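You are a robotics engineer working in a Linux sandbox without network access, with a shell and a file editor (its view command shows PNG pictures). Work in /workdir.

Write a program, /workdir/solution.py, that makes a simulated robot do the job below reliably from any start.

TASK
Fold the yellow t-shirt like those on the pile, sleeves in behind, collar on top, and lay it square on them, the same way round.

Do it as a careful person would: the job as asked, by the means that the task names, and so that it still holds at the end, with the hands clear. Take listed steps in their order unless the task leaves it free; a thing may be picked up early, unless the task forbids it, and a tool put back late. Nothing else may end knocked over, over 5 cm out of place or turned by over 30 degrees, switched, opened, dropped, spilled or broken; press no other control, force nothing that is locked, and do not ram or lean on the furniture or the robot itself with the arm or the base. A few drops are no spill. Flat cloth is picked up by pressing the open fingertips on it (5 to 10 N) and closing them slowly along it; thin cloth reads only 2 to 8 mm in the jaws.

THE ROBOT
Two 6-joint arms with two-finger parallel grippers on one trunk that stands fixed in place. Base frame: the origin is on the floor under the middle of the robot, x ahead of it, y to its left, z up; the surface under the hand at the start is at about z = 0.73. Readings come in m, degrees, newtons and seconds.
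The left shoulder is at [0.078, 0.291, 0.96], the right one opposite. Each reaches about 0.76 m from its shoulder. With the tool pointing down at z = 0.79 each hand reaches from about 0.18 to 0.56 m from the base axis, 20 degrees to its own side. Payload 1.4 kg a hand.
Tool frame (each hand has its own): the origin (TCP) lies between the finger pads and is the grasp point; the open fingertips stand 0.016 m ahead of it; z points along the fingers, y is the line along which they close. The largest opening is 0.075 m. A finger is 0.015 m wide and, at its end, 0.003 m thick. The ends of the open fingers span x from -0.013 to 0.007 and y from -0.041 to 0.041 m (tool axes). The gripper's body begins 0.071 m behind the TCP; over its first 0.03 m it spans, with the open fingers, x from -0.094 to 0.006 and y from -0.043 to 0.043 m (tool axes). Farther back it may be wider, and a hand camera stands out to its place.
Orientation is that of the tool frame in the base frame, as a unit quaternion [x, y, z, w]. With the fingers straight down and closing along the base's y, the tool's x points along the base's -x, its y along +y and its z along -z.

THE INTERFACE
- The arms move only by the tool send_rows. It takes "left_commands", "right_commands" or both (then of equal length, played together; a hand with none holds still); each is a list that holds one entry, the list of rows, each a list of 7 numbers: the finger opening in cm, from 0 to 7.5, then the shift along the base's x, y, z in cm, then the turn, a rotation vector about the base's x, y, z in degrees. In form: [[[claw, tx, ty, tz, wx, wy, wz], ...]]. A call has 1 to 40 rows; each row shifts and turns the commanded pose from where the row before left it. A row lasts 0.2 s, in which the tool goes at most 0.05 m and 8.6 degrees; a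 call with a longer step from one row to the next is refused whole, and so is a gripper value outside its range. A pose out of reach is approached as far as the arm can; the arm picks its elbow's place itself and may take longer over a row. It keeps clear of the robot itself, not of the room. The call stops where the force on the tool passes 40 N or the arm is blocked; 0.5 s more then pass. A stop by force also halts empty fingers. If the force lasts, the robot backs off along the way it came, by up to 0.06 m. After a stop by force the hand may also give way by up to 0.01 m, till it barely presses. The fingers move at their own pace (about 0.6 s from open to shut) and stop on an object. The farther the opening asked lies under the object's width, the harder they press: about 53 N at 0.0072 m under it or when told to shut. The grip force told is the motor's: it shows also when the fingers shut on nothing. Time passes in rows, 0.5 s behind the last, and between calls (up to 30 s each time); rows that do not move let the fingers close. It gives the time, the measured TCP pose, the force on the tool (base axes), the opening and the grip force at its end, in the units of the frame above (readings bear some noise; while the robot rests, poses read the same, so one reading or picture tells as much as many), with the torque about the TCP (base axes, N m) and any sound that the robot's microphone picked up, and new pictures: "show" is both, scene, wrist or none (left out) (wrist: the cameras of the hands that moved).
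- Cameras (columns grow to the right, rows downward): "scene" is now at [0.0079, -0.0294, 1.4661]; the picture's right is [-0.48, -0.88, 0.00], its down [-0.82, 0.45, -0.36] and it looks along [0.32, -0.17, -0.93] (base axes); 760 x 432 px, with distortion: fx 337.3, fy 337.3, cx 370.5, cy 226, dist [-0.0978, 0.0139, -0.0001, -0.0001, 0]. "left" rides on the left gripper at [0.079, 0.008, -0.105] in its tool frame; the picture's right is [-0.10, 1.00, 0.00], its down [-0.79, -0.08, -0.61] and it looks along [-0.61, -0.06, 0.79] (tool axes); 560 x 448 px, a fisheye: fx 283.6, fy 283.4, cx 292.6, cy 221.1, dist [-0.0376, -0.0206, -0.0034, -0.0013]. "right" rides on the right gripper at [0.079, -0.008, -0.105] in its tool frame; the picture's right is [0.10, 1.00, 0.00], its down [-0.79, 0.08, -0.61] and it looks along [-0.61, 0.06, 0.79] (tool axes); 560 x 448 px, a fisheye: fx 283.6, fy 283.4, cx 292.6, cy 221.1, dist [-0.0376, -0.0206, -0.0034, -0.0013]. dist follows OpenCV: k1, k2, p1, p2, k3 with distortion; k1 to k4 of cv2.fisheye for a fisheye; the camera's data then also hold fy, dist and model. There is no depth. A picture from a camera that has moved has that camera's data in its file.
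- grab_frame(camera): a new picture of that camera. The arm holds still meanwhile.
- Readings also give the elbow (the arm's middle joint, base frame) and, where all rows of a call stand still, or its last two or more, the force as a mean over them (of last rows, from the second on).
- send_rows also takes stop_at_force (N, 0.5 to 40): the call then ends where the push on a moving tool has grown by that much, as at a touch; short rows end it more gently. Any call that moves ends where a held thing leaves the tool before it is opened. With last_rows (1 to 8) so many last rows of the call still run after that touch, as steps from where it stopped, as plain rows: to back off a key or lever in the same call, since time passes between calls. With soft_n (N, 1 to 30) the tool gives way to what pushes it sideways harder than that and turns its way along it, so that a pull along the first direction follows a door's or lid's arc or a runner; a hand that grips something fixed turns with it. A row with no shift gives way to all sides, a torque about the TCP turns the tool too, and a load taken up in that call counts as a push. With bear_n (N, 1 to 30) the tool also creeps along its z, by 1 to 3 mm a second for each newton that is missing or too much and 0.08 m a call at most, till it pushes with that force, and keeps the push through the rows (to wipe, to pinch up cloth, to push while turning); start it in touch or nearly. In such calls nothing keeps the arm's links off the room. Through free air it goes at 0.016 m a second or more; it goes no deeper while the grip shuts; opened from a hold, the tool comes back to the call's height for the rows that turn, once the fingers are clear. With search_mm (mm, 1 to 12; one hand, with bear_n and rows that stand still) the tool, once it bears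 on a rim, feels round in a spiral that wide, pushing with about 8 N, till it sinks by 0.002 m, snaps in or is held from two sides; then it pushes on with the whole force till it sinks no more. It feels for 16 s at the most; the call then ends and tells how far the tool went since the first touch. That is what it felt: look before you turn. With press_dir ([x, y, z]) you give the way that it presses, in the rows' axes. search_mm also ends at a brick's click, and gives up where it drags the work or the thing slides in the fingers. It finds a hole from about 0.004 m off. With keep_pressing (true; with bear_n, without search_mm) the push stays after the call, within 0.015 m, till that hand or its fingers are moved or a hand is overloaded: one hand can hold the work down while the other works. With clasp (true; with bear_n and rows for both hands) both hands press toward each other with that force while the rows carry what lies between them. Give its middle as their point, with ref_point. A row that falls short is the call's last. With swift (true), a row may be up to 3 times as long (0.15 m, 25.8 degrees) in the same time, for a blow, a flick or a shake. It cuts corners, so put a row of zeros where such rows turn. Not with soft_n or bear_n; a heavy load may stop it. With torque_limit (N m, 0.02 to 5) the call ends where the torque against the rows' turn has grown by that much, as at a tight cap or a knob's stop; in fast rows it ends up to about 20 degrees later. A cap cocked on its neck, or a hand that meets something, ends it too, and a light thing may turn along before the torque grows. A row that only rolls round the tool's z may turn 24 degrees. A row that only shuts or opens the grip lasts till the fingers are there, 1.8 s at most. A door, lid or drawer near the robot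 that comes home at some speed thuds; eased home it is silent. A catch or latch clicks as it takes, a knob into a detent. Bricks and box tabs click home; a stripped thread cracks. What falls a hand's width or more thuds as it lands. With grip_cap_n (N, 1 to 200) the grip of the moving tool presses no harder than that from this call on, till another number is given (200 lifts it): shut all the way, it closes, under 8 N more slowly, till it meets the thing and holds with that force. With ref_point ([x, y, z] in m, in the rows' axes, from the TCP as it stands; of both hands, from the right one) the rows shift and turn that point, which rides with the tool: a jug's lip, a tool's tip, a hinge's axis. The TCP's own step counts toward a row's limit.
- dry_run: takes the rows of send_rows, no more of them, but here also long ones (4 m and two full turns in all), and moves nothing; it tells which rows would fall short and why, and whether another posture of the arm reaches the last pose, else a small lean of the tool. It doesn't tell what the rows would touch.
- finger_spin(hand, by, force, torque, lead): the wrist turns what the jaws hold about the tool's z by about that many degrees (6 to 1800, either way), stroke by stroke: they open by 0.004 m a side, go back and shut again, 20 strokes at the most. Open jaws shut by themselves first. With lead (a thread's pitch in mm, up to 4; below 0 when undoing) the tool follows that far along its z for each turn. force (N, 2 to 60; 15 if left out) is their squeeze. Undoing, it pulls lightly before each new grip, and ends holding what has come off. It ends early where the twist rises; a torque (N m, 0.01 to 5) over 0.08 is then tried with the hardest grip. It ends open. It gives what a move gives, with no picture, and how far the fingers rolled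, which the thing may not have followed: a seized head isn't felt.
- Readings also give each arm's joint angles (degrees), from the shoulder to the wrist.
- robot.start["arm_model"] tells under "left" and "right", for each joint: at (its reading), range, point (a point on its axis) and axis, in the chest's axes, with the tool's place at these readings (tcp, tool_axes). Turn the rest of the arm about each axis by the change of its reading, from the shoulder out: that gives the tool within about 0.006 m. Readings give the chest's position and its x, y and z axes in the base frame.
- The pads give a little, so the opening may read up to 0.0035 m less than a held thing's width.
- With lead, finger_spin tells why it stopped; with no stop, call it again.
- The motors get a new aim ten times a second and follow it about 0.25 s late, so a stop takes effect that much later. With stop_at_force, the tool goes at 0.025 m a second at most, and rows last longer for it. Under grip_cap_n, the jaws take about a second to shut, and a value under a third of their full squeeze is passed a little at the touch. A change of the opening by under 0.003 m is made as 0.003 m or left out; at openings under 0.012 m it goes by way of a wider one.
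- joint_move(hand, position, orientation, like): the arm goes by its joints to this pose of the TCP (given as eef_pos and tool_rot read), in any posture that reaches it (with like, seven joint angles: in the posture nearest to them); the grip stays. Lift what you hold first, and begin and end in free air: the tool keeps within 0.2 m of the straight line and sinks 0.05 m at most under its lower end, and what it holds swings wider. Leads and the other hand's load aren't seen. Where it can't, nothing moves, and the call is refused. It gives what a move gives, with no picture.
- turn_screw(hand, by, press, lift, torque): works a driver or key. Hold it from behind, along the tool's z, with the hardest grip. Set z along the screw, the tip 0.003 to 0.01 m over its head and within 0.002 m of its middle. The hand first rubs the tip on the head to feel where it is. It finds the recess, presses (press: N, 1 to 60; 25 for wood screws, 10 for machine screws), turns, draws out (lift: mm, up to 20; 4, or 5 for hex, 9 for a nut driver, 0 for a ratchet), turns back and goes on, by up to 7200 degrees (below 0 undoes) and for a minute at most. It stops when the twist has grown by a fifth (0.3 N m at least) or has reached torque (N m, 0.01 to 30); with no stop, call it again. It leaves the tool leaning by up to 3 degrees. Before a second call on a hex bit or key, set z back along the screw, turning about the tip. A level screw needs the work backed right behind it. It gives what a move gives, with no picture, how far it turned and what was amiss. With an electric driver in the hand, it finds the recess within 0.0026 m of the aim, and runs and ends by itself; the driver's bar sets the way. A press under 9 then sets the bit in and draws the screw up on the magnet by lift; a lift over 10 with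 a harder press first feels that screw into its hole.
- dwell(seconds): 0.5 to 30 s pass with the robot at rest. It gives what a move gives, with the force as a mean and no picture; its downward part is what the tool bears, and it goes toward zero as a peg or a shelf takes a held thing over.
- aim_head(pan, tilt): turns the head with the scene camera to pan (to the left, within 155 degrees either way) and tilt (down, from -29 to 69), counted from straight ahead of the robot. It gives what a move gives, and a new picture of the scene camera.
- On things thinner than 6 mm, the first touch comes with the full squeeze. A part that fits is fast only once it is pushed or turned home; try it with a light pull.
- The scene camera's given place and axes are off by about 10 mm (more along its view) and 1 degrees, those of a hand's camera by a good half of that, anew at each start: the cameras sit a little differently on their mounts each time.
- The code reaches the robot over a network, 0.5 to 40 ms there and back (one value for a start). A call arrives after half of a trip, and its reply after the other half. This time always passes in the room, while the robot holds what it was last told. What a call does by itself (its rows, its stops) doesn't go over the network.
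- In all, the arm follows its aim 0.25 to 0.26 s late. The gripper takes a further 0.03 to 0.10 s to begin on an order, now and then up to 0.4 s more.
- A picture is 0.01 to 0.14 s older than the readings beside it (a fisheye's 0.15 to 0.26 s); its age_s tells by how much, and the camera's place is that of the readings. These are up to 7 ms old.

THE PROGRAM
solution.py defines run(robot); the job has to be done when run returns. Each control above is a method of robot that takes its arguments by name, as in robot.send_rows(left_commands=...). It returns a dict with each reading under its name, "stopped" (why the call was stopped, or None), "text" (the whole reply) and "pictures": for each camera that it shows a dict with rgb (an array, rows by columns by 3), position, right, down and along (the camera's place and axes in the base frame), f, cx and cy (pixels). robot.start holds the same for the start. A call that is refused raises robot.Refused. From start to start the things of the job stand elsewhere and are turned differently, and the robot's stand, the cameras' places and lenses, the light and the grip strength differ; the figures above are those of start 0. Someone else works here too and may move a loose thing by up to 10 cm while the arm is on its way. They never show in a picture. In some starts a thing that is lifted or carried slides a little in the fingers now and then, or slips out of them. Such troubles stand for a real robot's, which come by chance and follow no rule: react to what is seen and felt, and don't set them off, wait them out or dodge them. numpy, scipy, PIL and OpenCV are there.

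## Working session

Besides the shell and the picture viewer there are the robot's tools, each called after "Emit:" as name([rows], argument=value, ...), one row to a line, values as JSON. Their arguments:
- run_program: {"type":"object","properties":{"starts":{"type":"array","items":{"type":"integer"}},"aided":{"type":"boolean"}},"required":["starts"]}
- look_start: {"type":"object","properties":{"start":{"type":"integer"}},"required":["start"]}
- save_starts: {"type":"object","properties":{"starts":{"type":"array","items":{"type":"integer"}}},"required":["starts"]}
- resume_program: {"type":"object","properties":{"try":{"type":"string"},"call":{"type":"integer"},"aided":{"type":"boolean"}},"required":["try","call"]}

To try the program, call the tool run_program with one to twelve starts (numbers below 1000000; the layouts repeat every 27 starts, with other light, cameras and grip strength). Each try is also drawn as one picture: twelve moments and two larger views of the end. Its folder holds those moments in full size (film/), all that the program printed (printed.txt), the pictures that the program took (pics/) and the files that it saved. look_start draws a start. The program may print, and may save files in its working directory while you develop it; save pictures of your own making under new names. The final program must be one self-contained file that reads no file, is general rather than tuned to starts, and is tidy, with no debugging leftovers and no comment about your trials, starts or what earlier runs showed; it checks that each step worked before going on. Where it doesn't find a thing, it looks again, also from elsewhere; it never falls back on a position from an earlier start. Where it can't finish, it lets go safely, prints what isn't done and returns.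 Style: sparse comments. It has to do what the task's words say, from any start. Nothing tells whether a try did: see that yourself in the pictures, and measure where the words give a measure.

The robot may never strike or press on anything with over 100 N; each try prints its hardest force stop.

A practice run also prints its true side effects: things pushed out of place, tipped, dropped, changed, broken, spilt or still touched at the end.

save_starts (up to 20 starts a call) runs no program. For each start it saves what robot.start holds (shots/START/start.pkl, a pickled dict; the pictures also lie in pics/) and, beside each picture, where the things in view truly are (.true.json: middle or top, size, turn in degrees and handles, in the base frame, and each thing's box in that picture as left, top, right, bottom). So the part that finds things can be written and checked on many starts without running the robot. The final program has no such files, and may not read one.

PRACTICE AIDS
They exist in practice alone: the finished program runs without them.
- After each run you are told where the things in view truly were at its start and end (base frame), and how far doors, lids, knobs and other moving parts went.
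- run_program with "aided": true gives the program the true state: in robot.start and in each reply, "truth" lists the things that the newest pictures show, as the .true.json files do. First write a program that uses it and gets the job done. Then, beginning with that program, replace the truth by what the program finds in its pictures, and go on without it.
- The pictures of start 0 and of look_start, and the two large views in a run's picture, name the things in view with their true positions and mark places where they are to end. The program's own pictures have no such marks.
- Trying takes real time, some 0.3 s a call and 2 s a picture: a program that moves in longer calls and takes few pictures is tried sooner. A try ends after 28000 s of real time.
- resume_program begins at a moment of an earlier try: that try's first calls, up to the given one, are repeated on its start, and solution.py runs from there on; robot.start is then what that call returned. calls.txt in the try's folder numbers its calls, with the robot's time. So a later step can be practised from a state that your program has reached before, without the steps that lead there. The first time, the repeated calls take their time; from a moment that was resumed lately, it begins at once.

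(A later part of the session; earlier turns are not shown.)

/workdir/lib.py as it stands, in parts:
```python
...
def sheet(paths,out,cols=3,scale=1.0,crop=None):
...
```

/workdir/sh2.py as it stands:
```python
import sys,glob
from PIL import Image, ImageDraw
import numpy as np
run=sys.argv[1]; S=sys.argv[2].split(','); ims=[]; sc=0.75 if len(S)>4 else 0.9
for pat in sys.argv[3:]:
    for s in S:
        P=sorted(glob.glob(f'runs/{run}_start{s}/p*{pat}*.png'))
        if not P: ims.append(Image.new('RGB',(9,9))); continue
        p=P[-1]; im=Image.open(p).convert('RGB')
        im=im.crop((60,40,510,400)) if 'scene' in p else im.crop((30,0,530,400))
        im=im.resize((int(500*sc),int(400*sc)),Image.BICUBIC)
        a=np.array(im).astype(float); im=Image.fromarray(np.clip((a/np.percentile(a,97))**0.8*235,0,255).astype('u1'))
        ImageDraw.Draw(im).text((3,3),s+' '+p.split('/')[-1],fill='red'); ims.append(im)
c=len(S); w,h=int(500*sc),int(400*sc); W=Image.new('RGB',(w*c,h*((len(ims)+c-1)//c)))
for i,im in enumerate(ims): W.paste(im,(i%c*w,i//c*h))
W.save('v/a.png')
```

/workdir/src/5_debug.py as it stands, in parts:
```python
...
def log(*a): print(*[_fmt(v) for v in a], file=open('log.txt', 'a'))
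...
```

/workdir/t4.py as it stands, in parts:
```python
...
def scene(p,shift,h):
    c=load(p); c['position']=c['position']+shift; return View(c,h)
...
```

View /workdir/v/a.png

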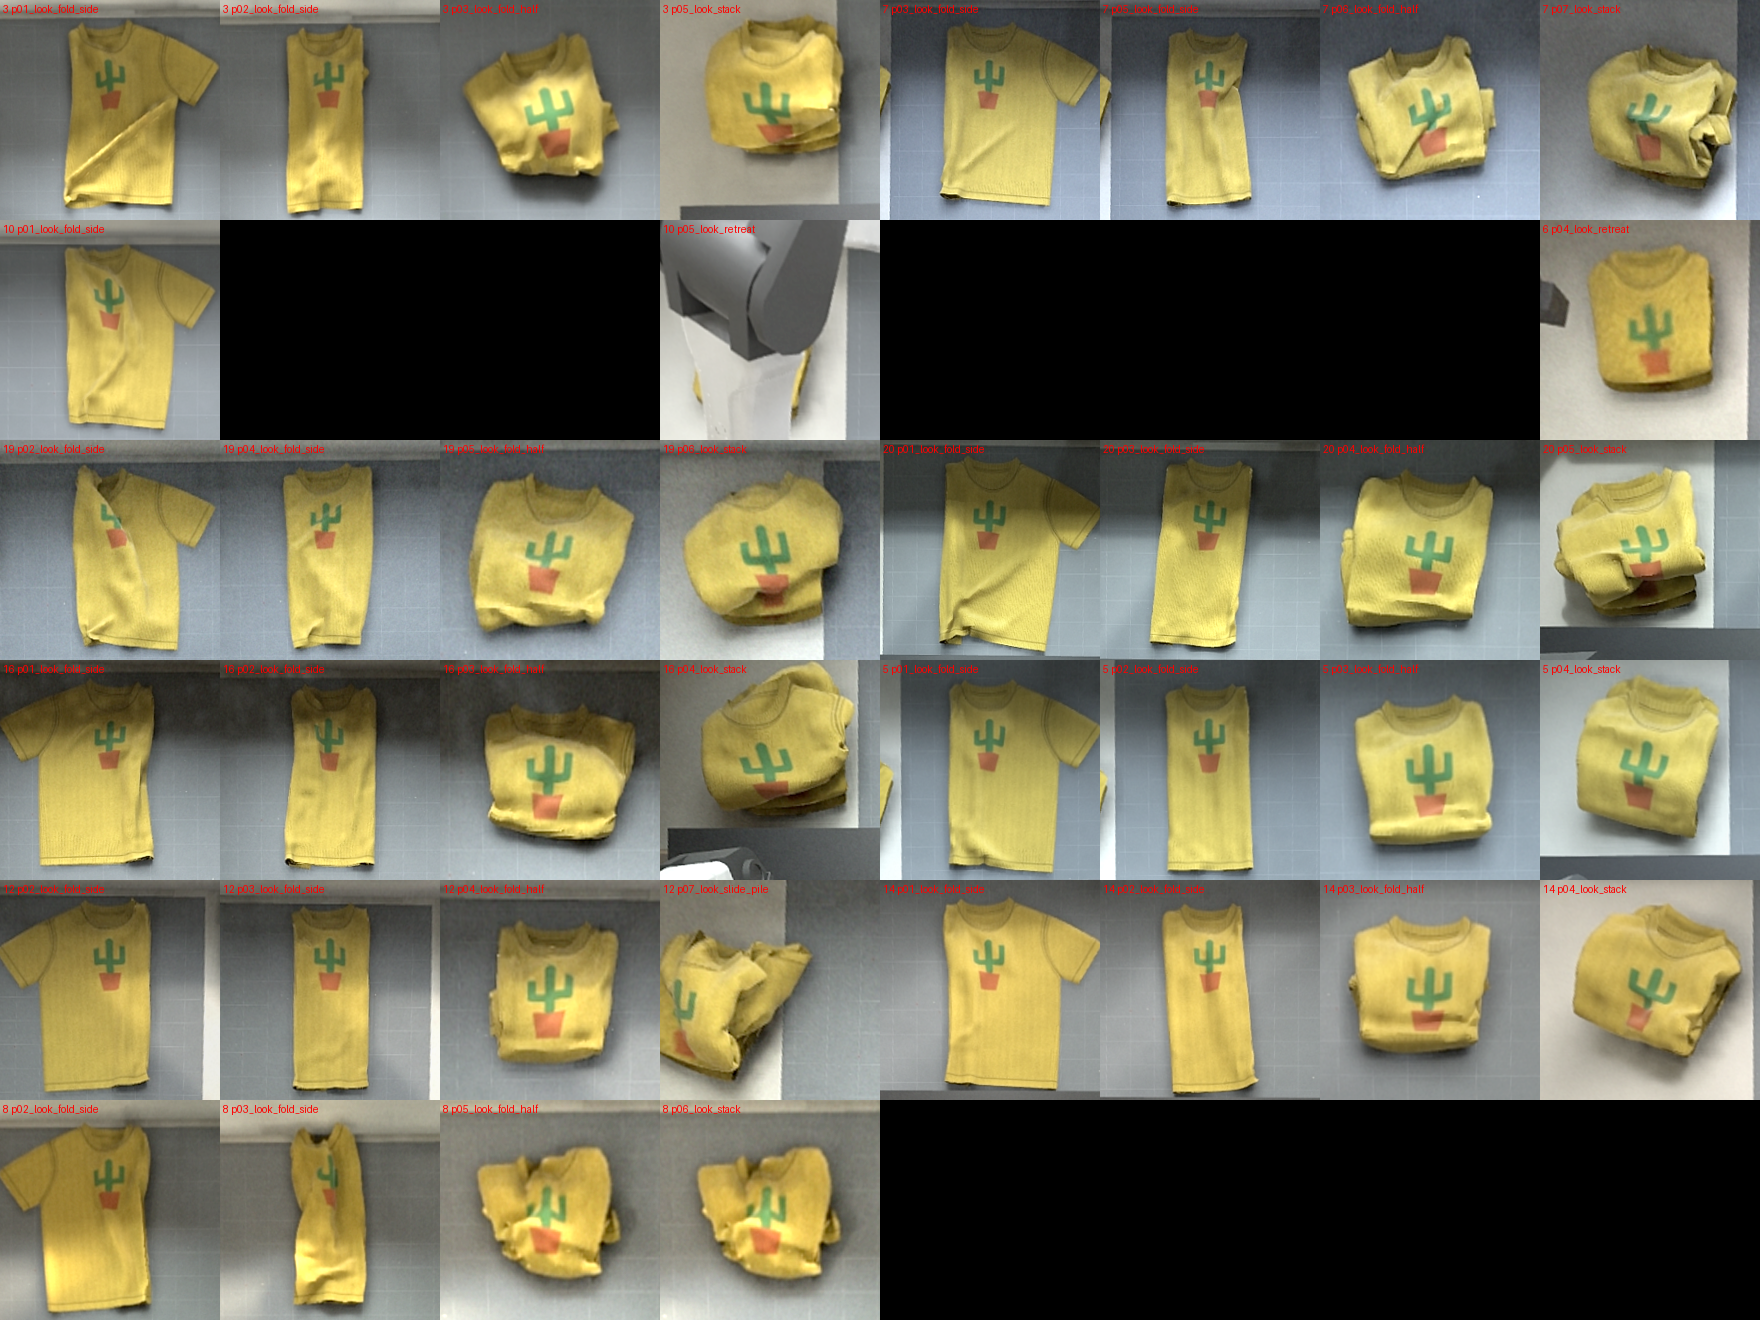

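```bash
cd /workdir; ls runs/025_start5/film | tr '\n' ' '; python3 - <<'EOF'
from PIL import Image
ims=[]
for s in (5,14,20):
    im=Image.open(f'runs/025_start{s}/film.png'); print(im.size); ims.append(im.crop((0,im.height*55//100,im.width,im.height)))
W=Image.new('RGB',(ims[0].width,sum(i.height for i in ims)))
for i,im in enumerate(ims): W.paste(im,(0,i*im.height))
W.save('v/a.png')
EOF
for s in 10 19 8; do echo == $s; grep -v '^calib\|lens\|sides\|^variant' runs/025_start$s/log.txt | sed 's/ r[0-9]* t/ t/' | cut -c1-200 | head -22; done
```

```text
00_0s.png 01_4s.png 02_21s.png 03_27s.png 04_36s.png 05_52s.png 06_61s.png 07_74s.png 08_85s.png 09_93s.png 10_102s.png 11_108s.png (1280, 1000)
(1280, 1000)
(1280, 1000)
== 10
look_survey      t3.1 | l 0.359 0.328 1.079 (0 49 0) e[-1,-2,-1] Fz 2 g 74.9/0 | r 0.360 -0.327 1.080 (0 49 0) e[0,3,0] Fz 0 g 74.9/0
   locate l change [-11,-8] d [-11,-8,2] rot [-5,-1,-1] k 0.99 n 171
   locate r change [-6,-28] d [-6,-28,0] rot [-1,0,2] k 1.00 n 104
  #side 1 right [0.198,-0.021,0.73] -1.470 [0.203,0.0,0.73] 0.000
take_crease      t15.8 | l 0.250 0.198 0.805 (20 -18 0) e[4,1,0] Fz -0 g 39.9/0 | r 0.512 0.058 0.795 (0 40 0) e[1,-1,5] Fz 1 g 41.6/0
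   locate r change [-2,6] d [-8,-24,-7] rot [-6,4,2] k 0.95 n 267
take_crease      t17.1 | r 0.555 0.081 0.764 (0 42 1) e[3,7,14] Fz 1 g 41.6/0
   locate r change [-15,1] d [-23,-24,-4] rot [-1,2,2] k 0.75 n 148
pinch            t19.9 | r 0.579 0.083 0.750 (0 50 6) e[37,32,66] Fz 10 g 3.8/11
take_crease      t21.7 | l 0.235 0.070 0.756 (20 -19 0) e[-1,3,1] Fz 2 g 39.9/0 | r 0.578 0.077 0.760 (10 43 22) e[12,8,16] Fz 2 g 3.8/11
   locate l change [-24,-8] d [-34,-15,2] rot [-7,-3,0] k 0.99 n 123
pinch            t24.5 | l 0.257 0.074 0.735 (21 -20 -1) e[-2,-6,15] Fz 6 g 2.4/9
fold_side        t28.4 | l 0.261 -0.059 0.889 (3 0 -16) e[-1,3,1] Fz -1 g 2.4/8 | r 0.556 -0.060 0.866 (1 35 8) e[-15,-1,-22] Fz -2 g 3.8/10
fold_side        t31.6 | l 0.259 0.061 0.774 (8 -4 -15) e[-3,-35,32] Fz -2 g 2.4/9 | r 0.572 0.040 0.850 (-4 45 7) e[1,-59,108] Fz 5 g 3.8/11
    ! stopped in row 14 (right hand): the force on the tool passed its limit at 46 N (the readings are from after the stop); the commanded pose is now the measured one
let_go           t33.8 | l 0.264 0.164 0.857 (8 -2 -15) e[5,-5,3] Fz -1 g 30.1/0 | r 0.525 -0.047 0.922 (-3 46 9) e[1,5,-7] Fz 0 g 29.4/0
look_fold_side   t36.2 | l 0.396 0.337 1.078 (0 49 0) e[1,-6,-2] Fz 1 g 30.1/0 | r 0.383 -0.304 1.069 (1 50 3) e[2,7,-11] Fz -3 g 29.4/0
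  #side -1 left [0.222,0.001,0.73] -0.088 [0.222,-0.007,0.73] -0.088
take_crease      t41.3 | l 0.547 -0.052 0.802 (-8 44 0) e[2,-5,12] Fz -0 g 39.2/0 | r 0.276 -0.192 0.802 (-2 0 2) e[-1,1,-3] Fz 0 g 38.5/0
   locate l change [25,7] d [-10,-6,1] rot [-4,-5,-2] k 0.66 n 215
take_crease      t42.6 | l 0.562 -0.074 0.761 (-7 44 0) e[4,-2,11] Fz 1 g 39.2/0
   locate l change [1,-1] d [-8,-10,3] rot [-5,-6,-2] k 0.61 n 250
== 19
look_survey      t3.1 | l 0.361 0.329 1.080 (0 49 0) e[1,-1,0] Fz 1 g 75.0/0 | r 0.359 -0.328 1.080 (0 49 0) e[-1,2,0] Fz 4 g 75.0/0
   locate l change [-2,-14] d [-2,-14,2] rot [-4,-3,-1] k 0.96 n 204
   locate r change [3,-26] d [3,-26,0] rot [-2,0,0] k 1.00 n 112
  #side -1 left [0.204,-0.008,0.73] 2.591 [0.208,-0.023,0.73] 2.591
take_crease      t16.0 | l 0.514 -0.038 0.792 (-1 36 0) e[-4,3,2] Fz 0 g 39.9/0 | r 0.250 -0.191 0.802 (-16 -17 0) e[3,1,-3] Fz -1 g 40.1/0
   locate l change [-11,4] d [-16,-7,8] rot [-3,-3,-1] k 1.00 n 234
take_crease      t17.3 | l 0.558 -0.065 0.743 (-2 35 1) e[-12,1,-7] Fz -0 g 39.8/0
   locate l change [64,-71] d [46,-77,2] rot [3,3,0] k 0.79 n 111
  #AGAIN the cloth is not where it was seen
let_go           t19.7 | l 0.530 0.030 0.829 (-1 38 0) e[2,-4,-1] Fz -1 g 39.9/0 | r 0.242 -0.288 0.882 (-17 -18 0) e[-4,3,-3] Fz -1 g 40.1/0
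look_retreat     t22.4 | l 0.379 0.335 1.074 (0 49 0) e[1,-1,-6] Fz -2 g 39.9/0 | r 0.359 -0.302 1.079 (0 49 0) e[1,1,-1] Fz 2 g 40.1/0
  #side 1 right [0.204,-0.008,0.73] 2.576 [0.208,0.007,0.73] 2.576
take_crease      t30.9 | l 0.254 0.211 0.808 (16 -14 0) e[2,-1,3] Fz 1 g 39.9/0 | r 0.509 0.094 0.800 (12 43 0) e[-1,-1,10] Fz 1 g 40.1/0
   locate r change [-1,0] d [1,-27,-1] rot [-4,0,-1] k 0.96 n 254
take_crease      t32.2 | r 0.549 0.119 0.755 (12 43 0) e[-3,3,5] Fz 1 g 40.1/0
   locate r change [-6,12] d [-6,-17,0] rot [-4,-1,2] k 0.66 n 246
pinch            t35.1 | r 0.570 0.112 0.745 (12 53 4) e[35,30,68] Fz 9 g 3.9/12
take_crease      t37.2 | l 0.241 0.085 0.757 (15 -15 0) e[-1,3,2] Fz 1 g 39.9/0 | r 0.568 0.108 0.755 (14 44 36) e[8,5,11] Fz 1 g 3.7/12
   locate l change [-5,-8] d [-23,-14,2] rot [-5,-5,0] k 1.00 n 145
pinch            t40.1 | l 0.244 0.089 0.736 (16 -16 0) e[-2,-5,15] Fz 9 g 2.4/13
fold_side        t44.3 | l 0.257 -0.055 0.889 (7 6 -18) e[1,0,1] Fz -2 g 2.4/13 | r 0.575 -0.035 0.883 (3 47 7) e[3,5,-5] Fz 0 g 3.7/12
fold_side        t47.5 | l 0.251 0.068 0.774 (8 -6 -16) e[1,-35,32] Fz -1 g 2.4/13 | r 0.575 0.057 0.831 (-4 48 11) e[9,-61,89] Fz 1 g 3.7/11
== 8
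look_survey      t3.2 | l 0.360 0.329 1.079 (0 49 0) e[0,-1,-1] Fz 3 g 75.0/0 | r 0.360 -0.329 1.080 (0 49 0) e[0,1,0] Fz 2 g 75.0/0
   locate l change [0,15] d [0,15,1] rot [-3,-1,0] k 0.79 n 206
   locate r change [3,-16] d [3,-16,1] rot [3,0,-6] k 1.00 n 123
  #side -1 left [0.217,0.027,0.73] 1.832 [0.208,0.0,0.73] 0.000
take_crease      t14.0 | l 0.510 -0.038 0.793 (1 36 0) e[0,3,3] Fz -0 g 41.0/0 | r 0.252 -0.166 0.802 (-8 -15 0) e[2,1,-3] Fz -1 g 40.0/0
   locate l change [-10,-5] d [-11,13,3] rot [0,0,1] k 0.99 n 280
take_crease      t15.3 | l 0.561 -0.059 0.757 (0 37 0) e[0,-2,7] Fz 1 g 41.0/0
   locate l change [4,-6] d [-8,9,5] rot [-1,-2,0] k 0.98 n 194
pinch            t18.2 | l 0.560 -0.050 0.730 (1 43 -3) e[27,-17,46] Fz 8 g 1.6/58
pinch            t19.8 | l 0.553 -0.049 0.747 (0 36 0) e[-3,1,-2] Fz -1 g 39.6/0
pinch            t22.5 | l 0.567 -0.051 0.729 (1 45 -4) e[40,-25,62] Fz 10 g 1.6/57
pinch            t24.3 | l 0.557 -0.050 0.750 (0 36 0) e[-2,0,1] Fz 1 g 40.4/0
pinch            t27.2 | l 0.575 -0.052 0.729 (1 49 -6) e[54,-32,79] Fz 11 g 1.8/57
pinch            t29.0 | l 0.561 -0.049 0.750 (0 36 0) e[-1,0,1] Fz 1 g 39.6/0
  #AGAIN the fingers do not take the cloth
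let_go           t31.2 | l 0.515 0.049 0.825 (1 36 0) e[0,-1,-4] Fz 0 g 39.6/0 | r 0.248 -0.265 0.881 (-8 -16 0) e[-2,2,-4] Fz -1 g 40.0/0
look_retreat     t33.7 | l 0.370 0.323 1.075 (0 49 0) e[2,1,-5] Fz -2 g 39.6/0 | r 0.356 -0.312 1.079 (0 49 0) e[-1,0,-1] Fz 0 g 40.0/0
  #side -1 left [0.244,0.017,0.73] 1.249 [0.238,0.0,0.73] 0.000
take_crease      t43.4 | l 0.542 -0.042 0.795 (-1 44 0) e[1,2,5] Fz 1 g 39.6/0 | r 0.274 -0.182 0.806 (1 -2 0) e[-3,-5,1] Fz 1 g 40.0/0
   locate l change [-3,6] d [-11,14,6] rot [-2,-4,-4] k 0.80 n 240
take_crease      t44.8 | l 0.584 -0.074 0.757 (-1 44 0) e[1,-3,7] Fz 1 g 39.6/0
   locate l change [-5,-13] d [-15,2,5] rot [0,-1,-1] k 0.74 n 168
```

View /workdir/v/a.png

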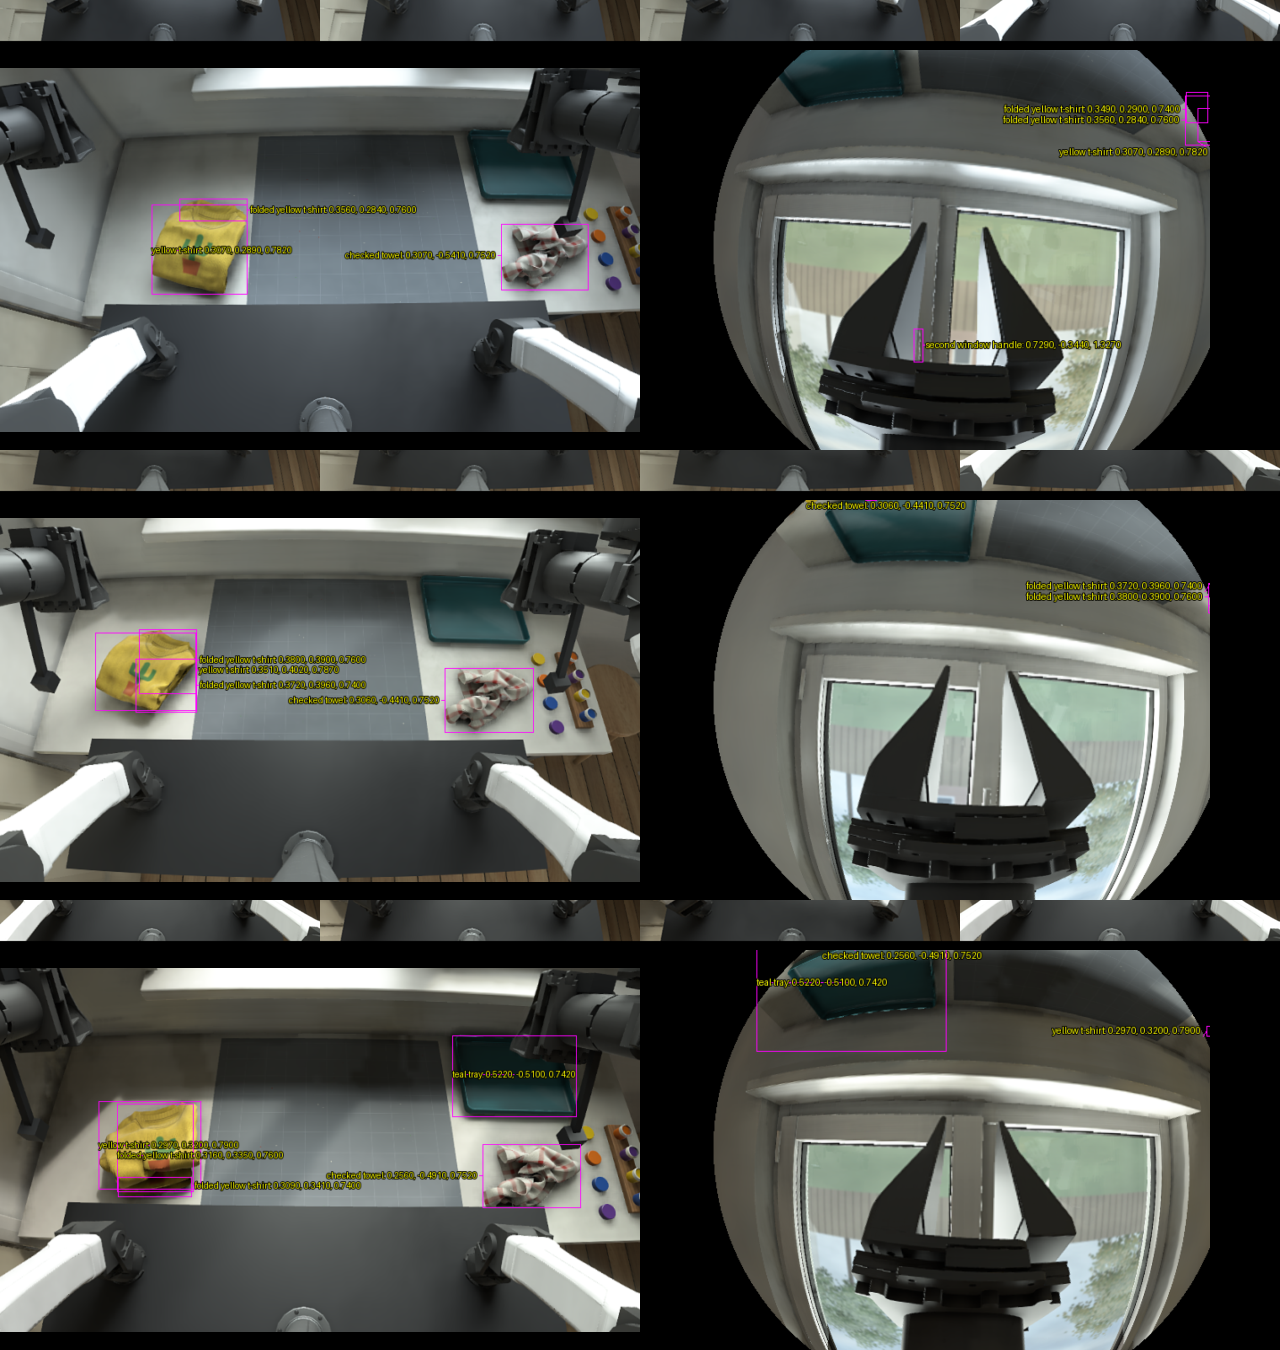

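```bash
cd /workdir; cat > lg.sh <<'EOF'
#!/bin/bash
# run start from to
grep -v '^calib\|#lens\|#sides\|^variant\|^look_\|^let_go' runs/$1_start$2/log.txt | sed 's/ \+r[0-9]* t/ t/; s/(the readings.*//; s/Fz /F/g; s/ 0\./ ./g' | cut -c1-170 | sed -n "$3,$4p"
EOF
chmod +x lg.sh; for s in 3 20; do echo == $s; ./lg.sh 025 $s 1 16; done; echo == 7; ./lg.sh 025 7 1 24; echo == 6; ./lg.sh 025 6 1 22
```

```text
== 3
   locate l change [0,19] d [0,19,1] rot [-1,0,-1] k .82 n 62
   locate r change [-7,3] d [-7,3,1] rot [3,-3,1] k .90 n 137
  #side 1 left [0.195,-0.061,0.73] 2.087 [0.207,0.0,0.73] .000
take_crease t17.4 | l .500 .030 .792 (1 35 0) e[-6,-2,2] F1 g 38.9/0 | r .249 -0.111 .802 (-24 -17 0) e[3,-2,-3] F-1 g 38.9/0
   locate l change [-3,-5] d [-6,15,-1] rot [1,-1,-1] k 1.00 n 258
take_crease t18.6 | l .552 .015 .756 (2 36 0) e[-1,-3,6] F1 g 38.9/0
   locate l change [1,2] d [-8,15,2] rot [1,-1,-1] k 1.00 n 190
pinch t22.0 | l .561 .016 .736 (2 43 -3) e[34,-18,45] F8 g 4.0/10
take_crease t23.8 | l .556 .017 .742 (-6 37 -17) e[3,-2,-2] F-2 g 3.6/9 | r .235 .017 .758 (-24 -17 0) e[-1,-4,3] F1 g 38.9/0
   locate r change [-8,2] d [-17,4,1] rot [-2,-2,1] k 1.00 n 154
pinch t27.1 | r .238 .018 .738 (-25 -19 1) e[-2,8,23] F10 g 2.6/6
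fold_side t31.0 | l .569 -0.089 .892 (-1 47 -8) e[-1,2,4] F-1 g 3.6/10 | r .256 -0.075 .884 (-2 10 11) e[-2,1,-4] F-2 g 2.0/53
fold_side t35.1 | l .568 .064 .748 (-7 43 -13) e[-1,-3,6] F2 g 3.6/9 | r .259 .081 .745 (-3 -8 25) e[1,-1,3] F0 g 2.0/53
  #side -1 left [0.225,0.019,0.73] -0.903 [0.225,0.011,0.73] -0.903
take_crease t45.1 | l .520 -0.059 .797 (-3 42 0) e[0,0,7] F0 g 39.3/0 | r .276 -0.198 .808 (-6 -3 0) e[0,-2,3] F1 g 39.9/0
   locate l change [3,6] d [-6,19,-1] rot [1,-1,0] k .77 n 243
== 20
   locate l change [7,7] d [7,7,1] rot [-3,-3,-1] k .99 n 147
   locate r change [4,-1] d [4,-1,0] rot [0,2,-3] k .96 n 139
  #side 1 left [0.206,-0.021,0.73] -5.012 [0.215,0.0,0.73] .000
take_crease t15.6 | l .507 .040 .790 (-5 37 0) e[-5,0,0] F1 g 40.1/0 | r .246 -0.069 .806 (-28 -16 0) e[0,-1,1] F0 g 40.1/0
   locate l change [-12,-8] d [-5,1,9] rot [-2,-4,0] k 1.00 n 270
take_crease t16.8 | l .566 .025 .755 (-4 38 0) e[-2,-3,5] F1 g 40.1/0
   locate l change [16,-3] d [8,-2,9] rot [-3,-3,-3] k .94 n 184
pinch t19.7 | l .556 .035 .722 (-4 44 -2) e[31,-12,35] F4 g 3.4/12
take_crease t21.5 | l .551 .039 .739 (-3 35 0) e[-1,7,-5] F-0 g 3.4/12 | r .238 .059 .755 (-28 -16 0) e[1,-2,0] F1 g 40.1/0
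    ! the right forearm leant on something, up to 4 N
   locate r change [-1,-8] d [4,-10,2] rot [-5,1,-3] k 1.00 n 160
pinch t24.8 | r .237 .075 .737 (-29 -19 3) e[6,17,25] F8 g 3.4/12
      posture fold_side l[0.564,0.045,0.775] r[0.241,0.048,0.775] l[-0.0,43.0,1.0] r[0.0,2.0,1.0] bad .005 sill
fold_side t30.1 | l .552 -0.073 .889 (-3 39 -10) e[-5,1,1] F-2 g 3.4/12 | r .238 -0.061 .883 (-2 1 6) e[2,2,-5] F-1 g 3.4/12
fold_side t34.4 | l .554 .084 .745 (-2 39 -13) e[-3,0,3] F1 g 3.4/11 | r .240 .098 .746 (-8 -20 24) e[3,3,4] F0 g 3.4/12
    ! the left forearm leant on something, up to 8 N
== 7
   locate l change [-21,2] d [-21,2,1] rot [-2,-2,-1] k .99 n 148
   locate r change [-21,-2] d [-21,-2,0] rot [2,-1,-3] k 1.00 n 151
  #side 1 left [0.266,-0.091,0.73] 6.400 [0.265,0.0,0.73] .000
take_crease t11.9 | l .581 .042 .793 (4 39 0) e[-6,-4,3] F1 g 41.3/0 | r .314 -0.135 .805 (6 -6 0) e[1,-2,0] F-0 g 40.0/0
   locate l change [-15,-8] d [-35,-5,7] rot [-1,-3,0] k .92 n 297
take_crease t13.3 | l .643 .034 .751 (5 40 0) e[-2,-1,1] F1 g 41.3/0
   locate l change [48,-6] d [9,-13,12] rot [-4,-1,-4] k .66 n 178
  #AGAIN the cloth is not where it was seen
  #side 1 left [0.266,-0.091,0.73] 6.366 [0.265,0.0,0.73] .000
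take_crease t23.2 | l .606 .060 .796 (2 43 0) e[1,5,6] F-0 g 41.3/0 | r .312 -0.135 .808 (6 -7 0) e[-1,-2,3] F0 g 40.0/0
   locate l change [39,8] d [1,1,7] rot [-3,-3,-4] k .82 n 179
take_crease t24.6 | l .604 .026 .755 (2 43 0) e[-2,2,5] F0 g 41.3/0
   locate l change [-5,-2] d [-3,1,8] rot [-1,-3,-3] k .68 n 288
pinch t27.5 | l .616 .026 .725 (3 50 -3) e[33,-14,45] F6 g 3.2/16
take_crease t29.2 | l .613 .031 .738 (6 38 -9) e[1,6,-6] F-1 g 3.2/16 | r .306 -0.029 .768 (6 -7 0) e[4,-26,13] F1 g 40.0/0
    ! right hand out of reach, approached as far as the arm can: row 6 (row 6: the arm would meet the other arm; short by .025 m and .0 degrees)
   locate r change [-7,1] d [-29,-2,1] rot [-1,-2,-3] k 1.00 n 155
pinch t30.1 | r .304 -0.028 .766 (6 -8 0) e[-1,-15,50] F-0 g 40.0/0
    ! right hand out of reach, approached as far as the arm can: row 1 (row 1: the arm would meet the other arm; short by .019 m and .0 degrees)
pinch t31.6 | r .305 -0.012 .740 (6 -9 0) e[-5,-8,-9] F-0 g 40.0/0
    ! right hand out of reach, approached as far as the arm can: row 5 (row 5: the arm would meet the other arm; short by .008 m and .0 degrees)
pinch t32.4 | r .305 -0.012 .740 (6 -9 0) e[-1,3,30] F-0 g 40.0/0
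    ! right hand out of reach, approached as far as the arm can: row 1 (row 1: the arm would meet the other arm; short by .005 m and 1.0 degrees)
pinch t33.9 | r .308 -0.009 .738 (6 -9 0) e[-5,-5,-11] F2 g 39.7/0
== 6
   locate l change [-13,24] d [-13,24,1] rot [-4,-6,-3] k .50 n 230
  #AGAIN the cloth is not where it was seen
   locate l change [-9,18] d [-9,18,-1] rot [0,-2,4] k .34 n 229
   locate r change [-12,-13] d [-12,-13,0] rot [0,0,-2] k .91 n 143
  #side -1 right [0.162,0.026,0.73] -1.991 [0.167,0.001,0.73] -0.444
take_crease t22.3 | l .231 .073 .806 (-13 -24 0) e[2,2,1] F0 g 41.1/0 | r .479 -0.069 .793 (0 22 1) e[-5,1,3] F0 g 41.1/0
   locate r change [-11,8] d [-24,-8,-1] rot [-1,1,-1] k 1.00 n 283
take_crease t23.6 | r .534 -0.060 .754 (-2 31 0) e[-3,0,4] F2 g 41.1/0
   locate r change [7,0] d [-20,-7,1] rot [0,0,0] k 1.00 n 199
pinch t26.5 | r .541 -0.060 .737 (-2 38 2) e[32,12,39] F9 g 3.3/15
take_crease t27.2 | l .232 .073 .807 (-13 -24 0) e[13,132,52] F2 g 41.1/0 | r .540 -0.060 .737 (-2 37 1) e[7,-1,-7] F6 g 3.3/16
    ! left hand out of reach, approached as far as the arm can: row 1 (row 1: the arm would meet the other arm; short by .018 m and 1.0 degrees)
    ! right hand out of reach, approached as far as the arm can: row 1 (row 1: the arm would meet the other arm; short by .01 m and 2.0 degrees)
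   locate l change [-20,24] d [-20,24,1] rot [-1,-1,-2] k 1.00 n 153
pinch t28.0 | l .232 .073 .807 (-13 -24 0) e[-7,150,96] F0 g 41.1/0
    ! left hand out of reach, approached as far as the arm can: row 1 (row 1: the arm would meet the other arm; short by .034 m and 1.0 degrees)
pinch t28.8 | l .232 .073 .806 (-13 -24 0) e[-7,156,57] F1 g 8.4/0
    ! left hand out of reach, approached as far as the arm can: row 1 (row 1: the arm would meet the other arm; short by .035 m and .0 degrees)
pinch t29.5 | l .232 .073 .807 (-13 -24 0) e[-10,148,103] F1 g 40.5/0
    ! left hand out of reach, approached as far as the arm can: row 1 (row 1: the arm would meet the other arm; short by .035 m and 1.0 degrees)
pinch t30.7 | l .232 .073 .807 (-13 -24 0) e[-10,157,58] F0 g 9.0/0
    ! left hand out of reach, approached as far as the arm can: row 1 (row 1: the arm would meet the other arm; short by .035 m and .0 degrees)
```

```bash
cd /workdir; ls -la exp*.py old; grep -n "def \|VARIANT\|grip\b" exp_015.py exp_016.py exp_017.py exp_018.py exp_022.py | cut -c1-150 | grep -i "op4\|carry\|stack\|grip\|variant\|hang" | head -30; for r in 012_start14 013_start14 014_start2 020_start14 021_start14; do echo $r; awk '{print $1}' runs/$r/log.txt | grep -v '^!' | uniq | tr '\n' ' ' | cut -c1-400; echo; done
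```

```text
-rw-r--r-- 1 agent agent 15178 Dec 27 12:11 exp.py
-rw-r--r-- 1 agent agent 10349 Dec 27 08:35 exp_010.py
-rw-r--r-- 1 agent agent 15306 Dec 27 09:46 exp_015.py
-rw-r--r-- 1 agent agent 10953 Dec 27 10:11 exp_016.py
-rw-r--r-- 1 agent agent  8907 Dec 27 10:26 exp_017.py
-rw-r--r-- 1 agent agent 14887 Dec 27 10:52 exp_018.py
-rw-r--r-- 1 agent agent 15305 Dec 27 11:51 exp_022.py
-rw-r--r-- 1 agent agent  7212 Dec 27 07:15 exp_fold1.py

old:
total 36
drwxr-xr-x 2 agent agent  4096 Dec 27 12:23 .
drwxr-xr-x 9 agent agent  4096 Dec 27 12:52 ..
-rw-r--r-- 1 agent agent  3737 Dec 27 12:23 base.py
-rw-r--r-- 1 agent agent 15178 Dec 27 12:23 exp.py
-rw-r--r-- 1 agent agent  6525 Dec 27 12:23 kin.py
exp_015.py:2:VARIANT = {669.4: 0, 627.1: 1, 684.7: 2, 628.6: 3, 689.3: 4, 667.1: 5, 695.1: 0, 641.0: 1, 699.8: 2, 651.6: 3, 707.8: 4, 705.6: 1}
exp_015.py:53:def set_grips(b, H, a, s):
exp_015.py:173:def stack(b, a, lean):
exp_016.py:107:def stack(b, F, k):
exp_018.py:69:def set_grips(b, H, a, s):
exp_018.py:173:def stack(b, a, k):
exp_022.py:53:def set_grips(b, H, a, s):
exp_022.py:62:def line_grip(b, H, a, far, s):
exp_022.py:73:        c1, f1 = min((line_grip(b, H, a, f, s)[3] + b.room.postures(*line(H1, a1, f, s, 0, 0.012))[2], f) for f in SIDE)
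exp_022.py:74:        c2, f2 = min((line_grip(b, H1, a1, f, -s)[3], f) for f in SIDE)
exp_022.py:80:    P, ang, bad, _ = line_grip(b, H0, a0, far, s); near = other(far)
exp_022.py:158:def stack(b, a, back, up=40, depth=0.038):
012_start14
strip [ op3 away [[0.424, 

013_start14
op3 [[0.428, op4 short op4 away [[0.241, 

014_start2
op3 [[0.262, op4 short op4 away [[0.254, 

020_start14
measure op4 short op4 away [[0.296, 

021_start14
measure op4 short op4 
```

```bash
cd /workdir; python3 sh2.py 2>/dev/null; python3 - <<'EOF'
import lib,glob
P=[]
for s in (5,14):
    P+=[f'runs/025_start{s}/pics/'+n for n in sorted(x.split('/')[-1] for x in glob.glob(f'runs/025_start{s}/pics/*.png'))[-8:] if n[:3]>='042' ]
print(P)
lib.sheet(P,'v/a.png',4,0.72,crop=(60,40,620,432))
EOF
```

```text
['runs/025_start5/pics/043_left.png', 'runs/025_start5/pics/043_right.png', 'runs/025_start5/pics/043_scene.png', 'runs/025_start5/pics/045_left.png', 'runs/025_start5/pics/045_right.png', 'runs/025_start5/pics/048_scene.png', 'runs/025_start14/pics/042_left.png', 'runs/025_start14/pics/042_right.png', 'runs/025_start14/pics/043_left.png', 'runs/025_start14/pics/043_right.png', 'runs/025_start14/pics/043_scene.png', 'runs/025_start14/pics/045_left.png', 'runs/025_start14/pics/045_right.png', 'runs/025_start14/pics/048_scene.png']
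```

View /workdir/v/a.png

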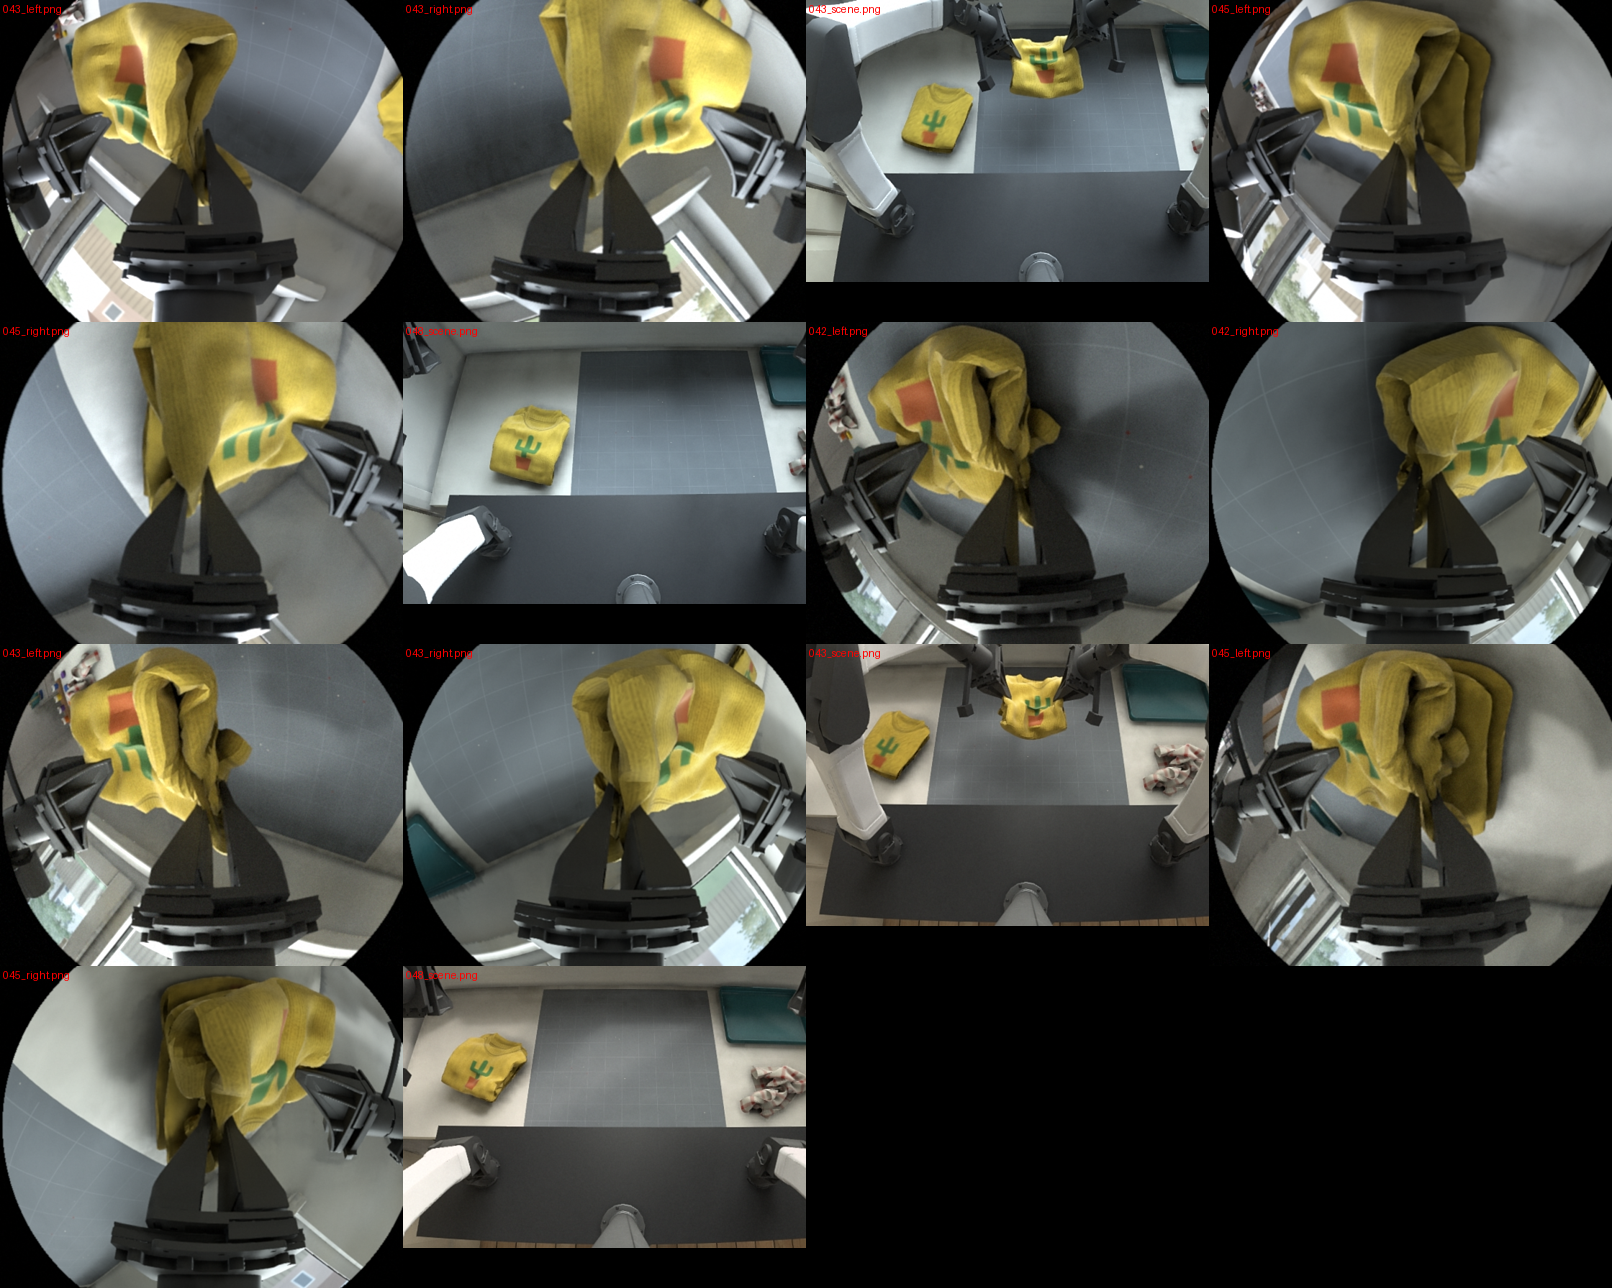

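```bash
cd /workdir; ./lg.sh 025 12 25 70 | grep -A60 '#pile' | cut -c1-175; ls runs/025_start12/pics | grep scene.png | tr '\n' ' '; python3 - <<'EOF'
import lib,glob
P=['runs/025_start24/pics/002_scene.png']+sorted(glob.glob('runs/025_start12/pics/*scene.png'))[-7:]+['runs/025_start6/pics/003_left.png']
lib.sheet(P,'v/a.png',3,0.9,crop=(0,40,600,400))
EOF
```

```text
  #pile [0.413,0.484,0.73] -23.909 .070
slide_pile t120.5 | l .449 .611 .799 (65 8 0) e[0,-1,9] F0 g 74.6/0
   locate l change [-13,3] d [-2,-9,1] rot [-1,0,-1] k .99 n 140
slide_pile t122.4 | l .453 .591 .739 (65 3 0) e[3,8,7] F1 g 74.6/0
slide_pile t124.6 | l .423 .519 .737 (66 -8 0) e[9,16,5] F1 g 74.6/0
slide_pile t126.4 | l .430 .543 .862 (65 -1 0) e[-3,-1,-8] F-1 g 74.6/0
  #pile [0.377,0.412,0.73] -28.567 .000
stack t134.6 | l .404 .468 .835 (-28 15 -27) e[0,1,4] F-0 g 14.7/0 | r .347 .383 .830 (-28 9 58) e[0,-3,-1] F1 g 14.7/0
   locate l change [11,3] d [9,-7,0] rot [-2,-2,-1] k .85 n 267
   locate r change [-7,-5] d [-2,-25,-1] rot [-2,-2,1] k .84 n 268
stack t136.5 | l .377 .498 .918 (-28 7 -10) e[2,4,-3] F1 g 14.7/0 | r .319 .392 .908 (-27 -3 60) e[-1,0,-13] F-1 g 14.7/0
  #packet [0.489,0.005,0.73] -6.867 [[0.083,-0.082],[0.086,-0.084],[0.08,-0.082],[0.082,-0.083],[0.085,-0.083],[0.08,-0.081]] [-0.111,-0.085] [0.095,0.086]
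gather t140.5 | l .515 .129 .843 (-1 13 -6) e[15,36,59] F18 g 57.0/2 | r .473 -0.057 .789 (-6 9 11) e[-1,-3,5] F0 g 56.0/0
   locate l change [7,1] d [4,-9,-1] rot [0,-3,-3] k .86 n 239
   locate r change [-5,-7] d [0,-27,0] rot [-1,0,0] k .95 n 278
gather t143.1 | l .532 .131 .829 (4 21 -1) e[58,90,106] F0 g 43.5/0 | r .481 -0.034 .740 (-6 11 14) e[5,-17,16] F1 g 40.3/0
    ! stopped in row 9 (left hand): the arm was blocked (hand on something outside); the commanded pose is now the measured one
stack t146.0 | l .457 .035 .902 (-6 10 -35) e[-2,-4,-18] F-2 g .0/38 | r .461 -0.016 .904 (-7 10 33) e[-1,-6,-16] F-2 g 8.0/16
stack t150.5 | l .432 .426 .910 (-28 17 -20) e[-2,-8,-10] F-1 g .0/37 | r .402 .369 .915 (-27 11 64) e[1,-6,-5] F-0 g 8.0/15
stack t154.4 | l .360 .467 .784 (-29 11 -35) e[-1,-7,-3] F0 g .0/37 | r .339 .417 .816 (-32 0 78) e[10,2,29] F5 g 8.0/15
stack t157.1 | l .392 .526 .904 (-26 20 -16) e[2,-1,-13] F0 g 30.4/0 | r .300 .363 .905 (-23 -5 74) e[0,1,-12] F-1 g 30.1/0
slide_pile t165.9 | l .305 .304 .785 (-118 -12 0) e[1,-7,-5] F2 g 72.3/0
   locate l change [0,0] d [0,-27,0] rot [-1,0,0] k .00 n 278
slide_pile t167.6 | l .314 .333 .738 (-118 -12 -1) e[-4,-5,-7] F0 g 72.3/0
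slide_pile t169.7 | l .358 .404 .737 (-113 -38 -1) e[-1,-8,-8] F2 g 72.3/0
slide_pile t171.6 | l .334 .371 .858 (-117 -23 -2) e[-3,-2,-12] F-1 g 72.3/0
000_scene.png 001_scene.png 002_scene.png 016_scene.png 029_scene.png 042_scene.png 050_scene.png 054_scene.png 056_scene.png 062_scene.png 067_scene.png 070_scene.png 072_scene.png 
```

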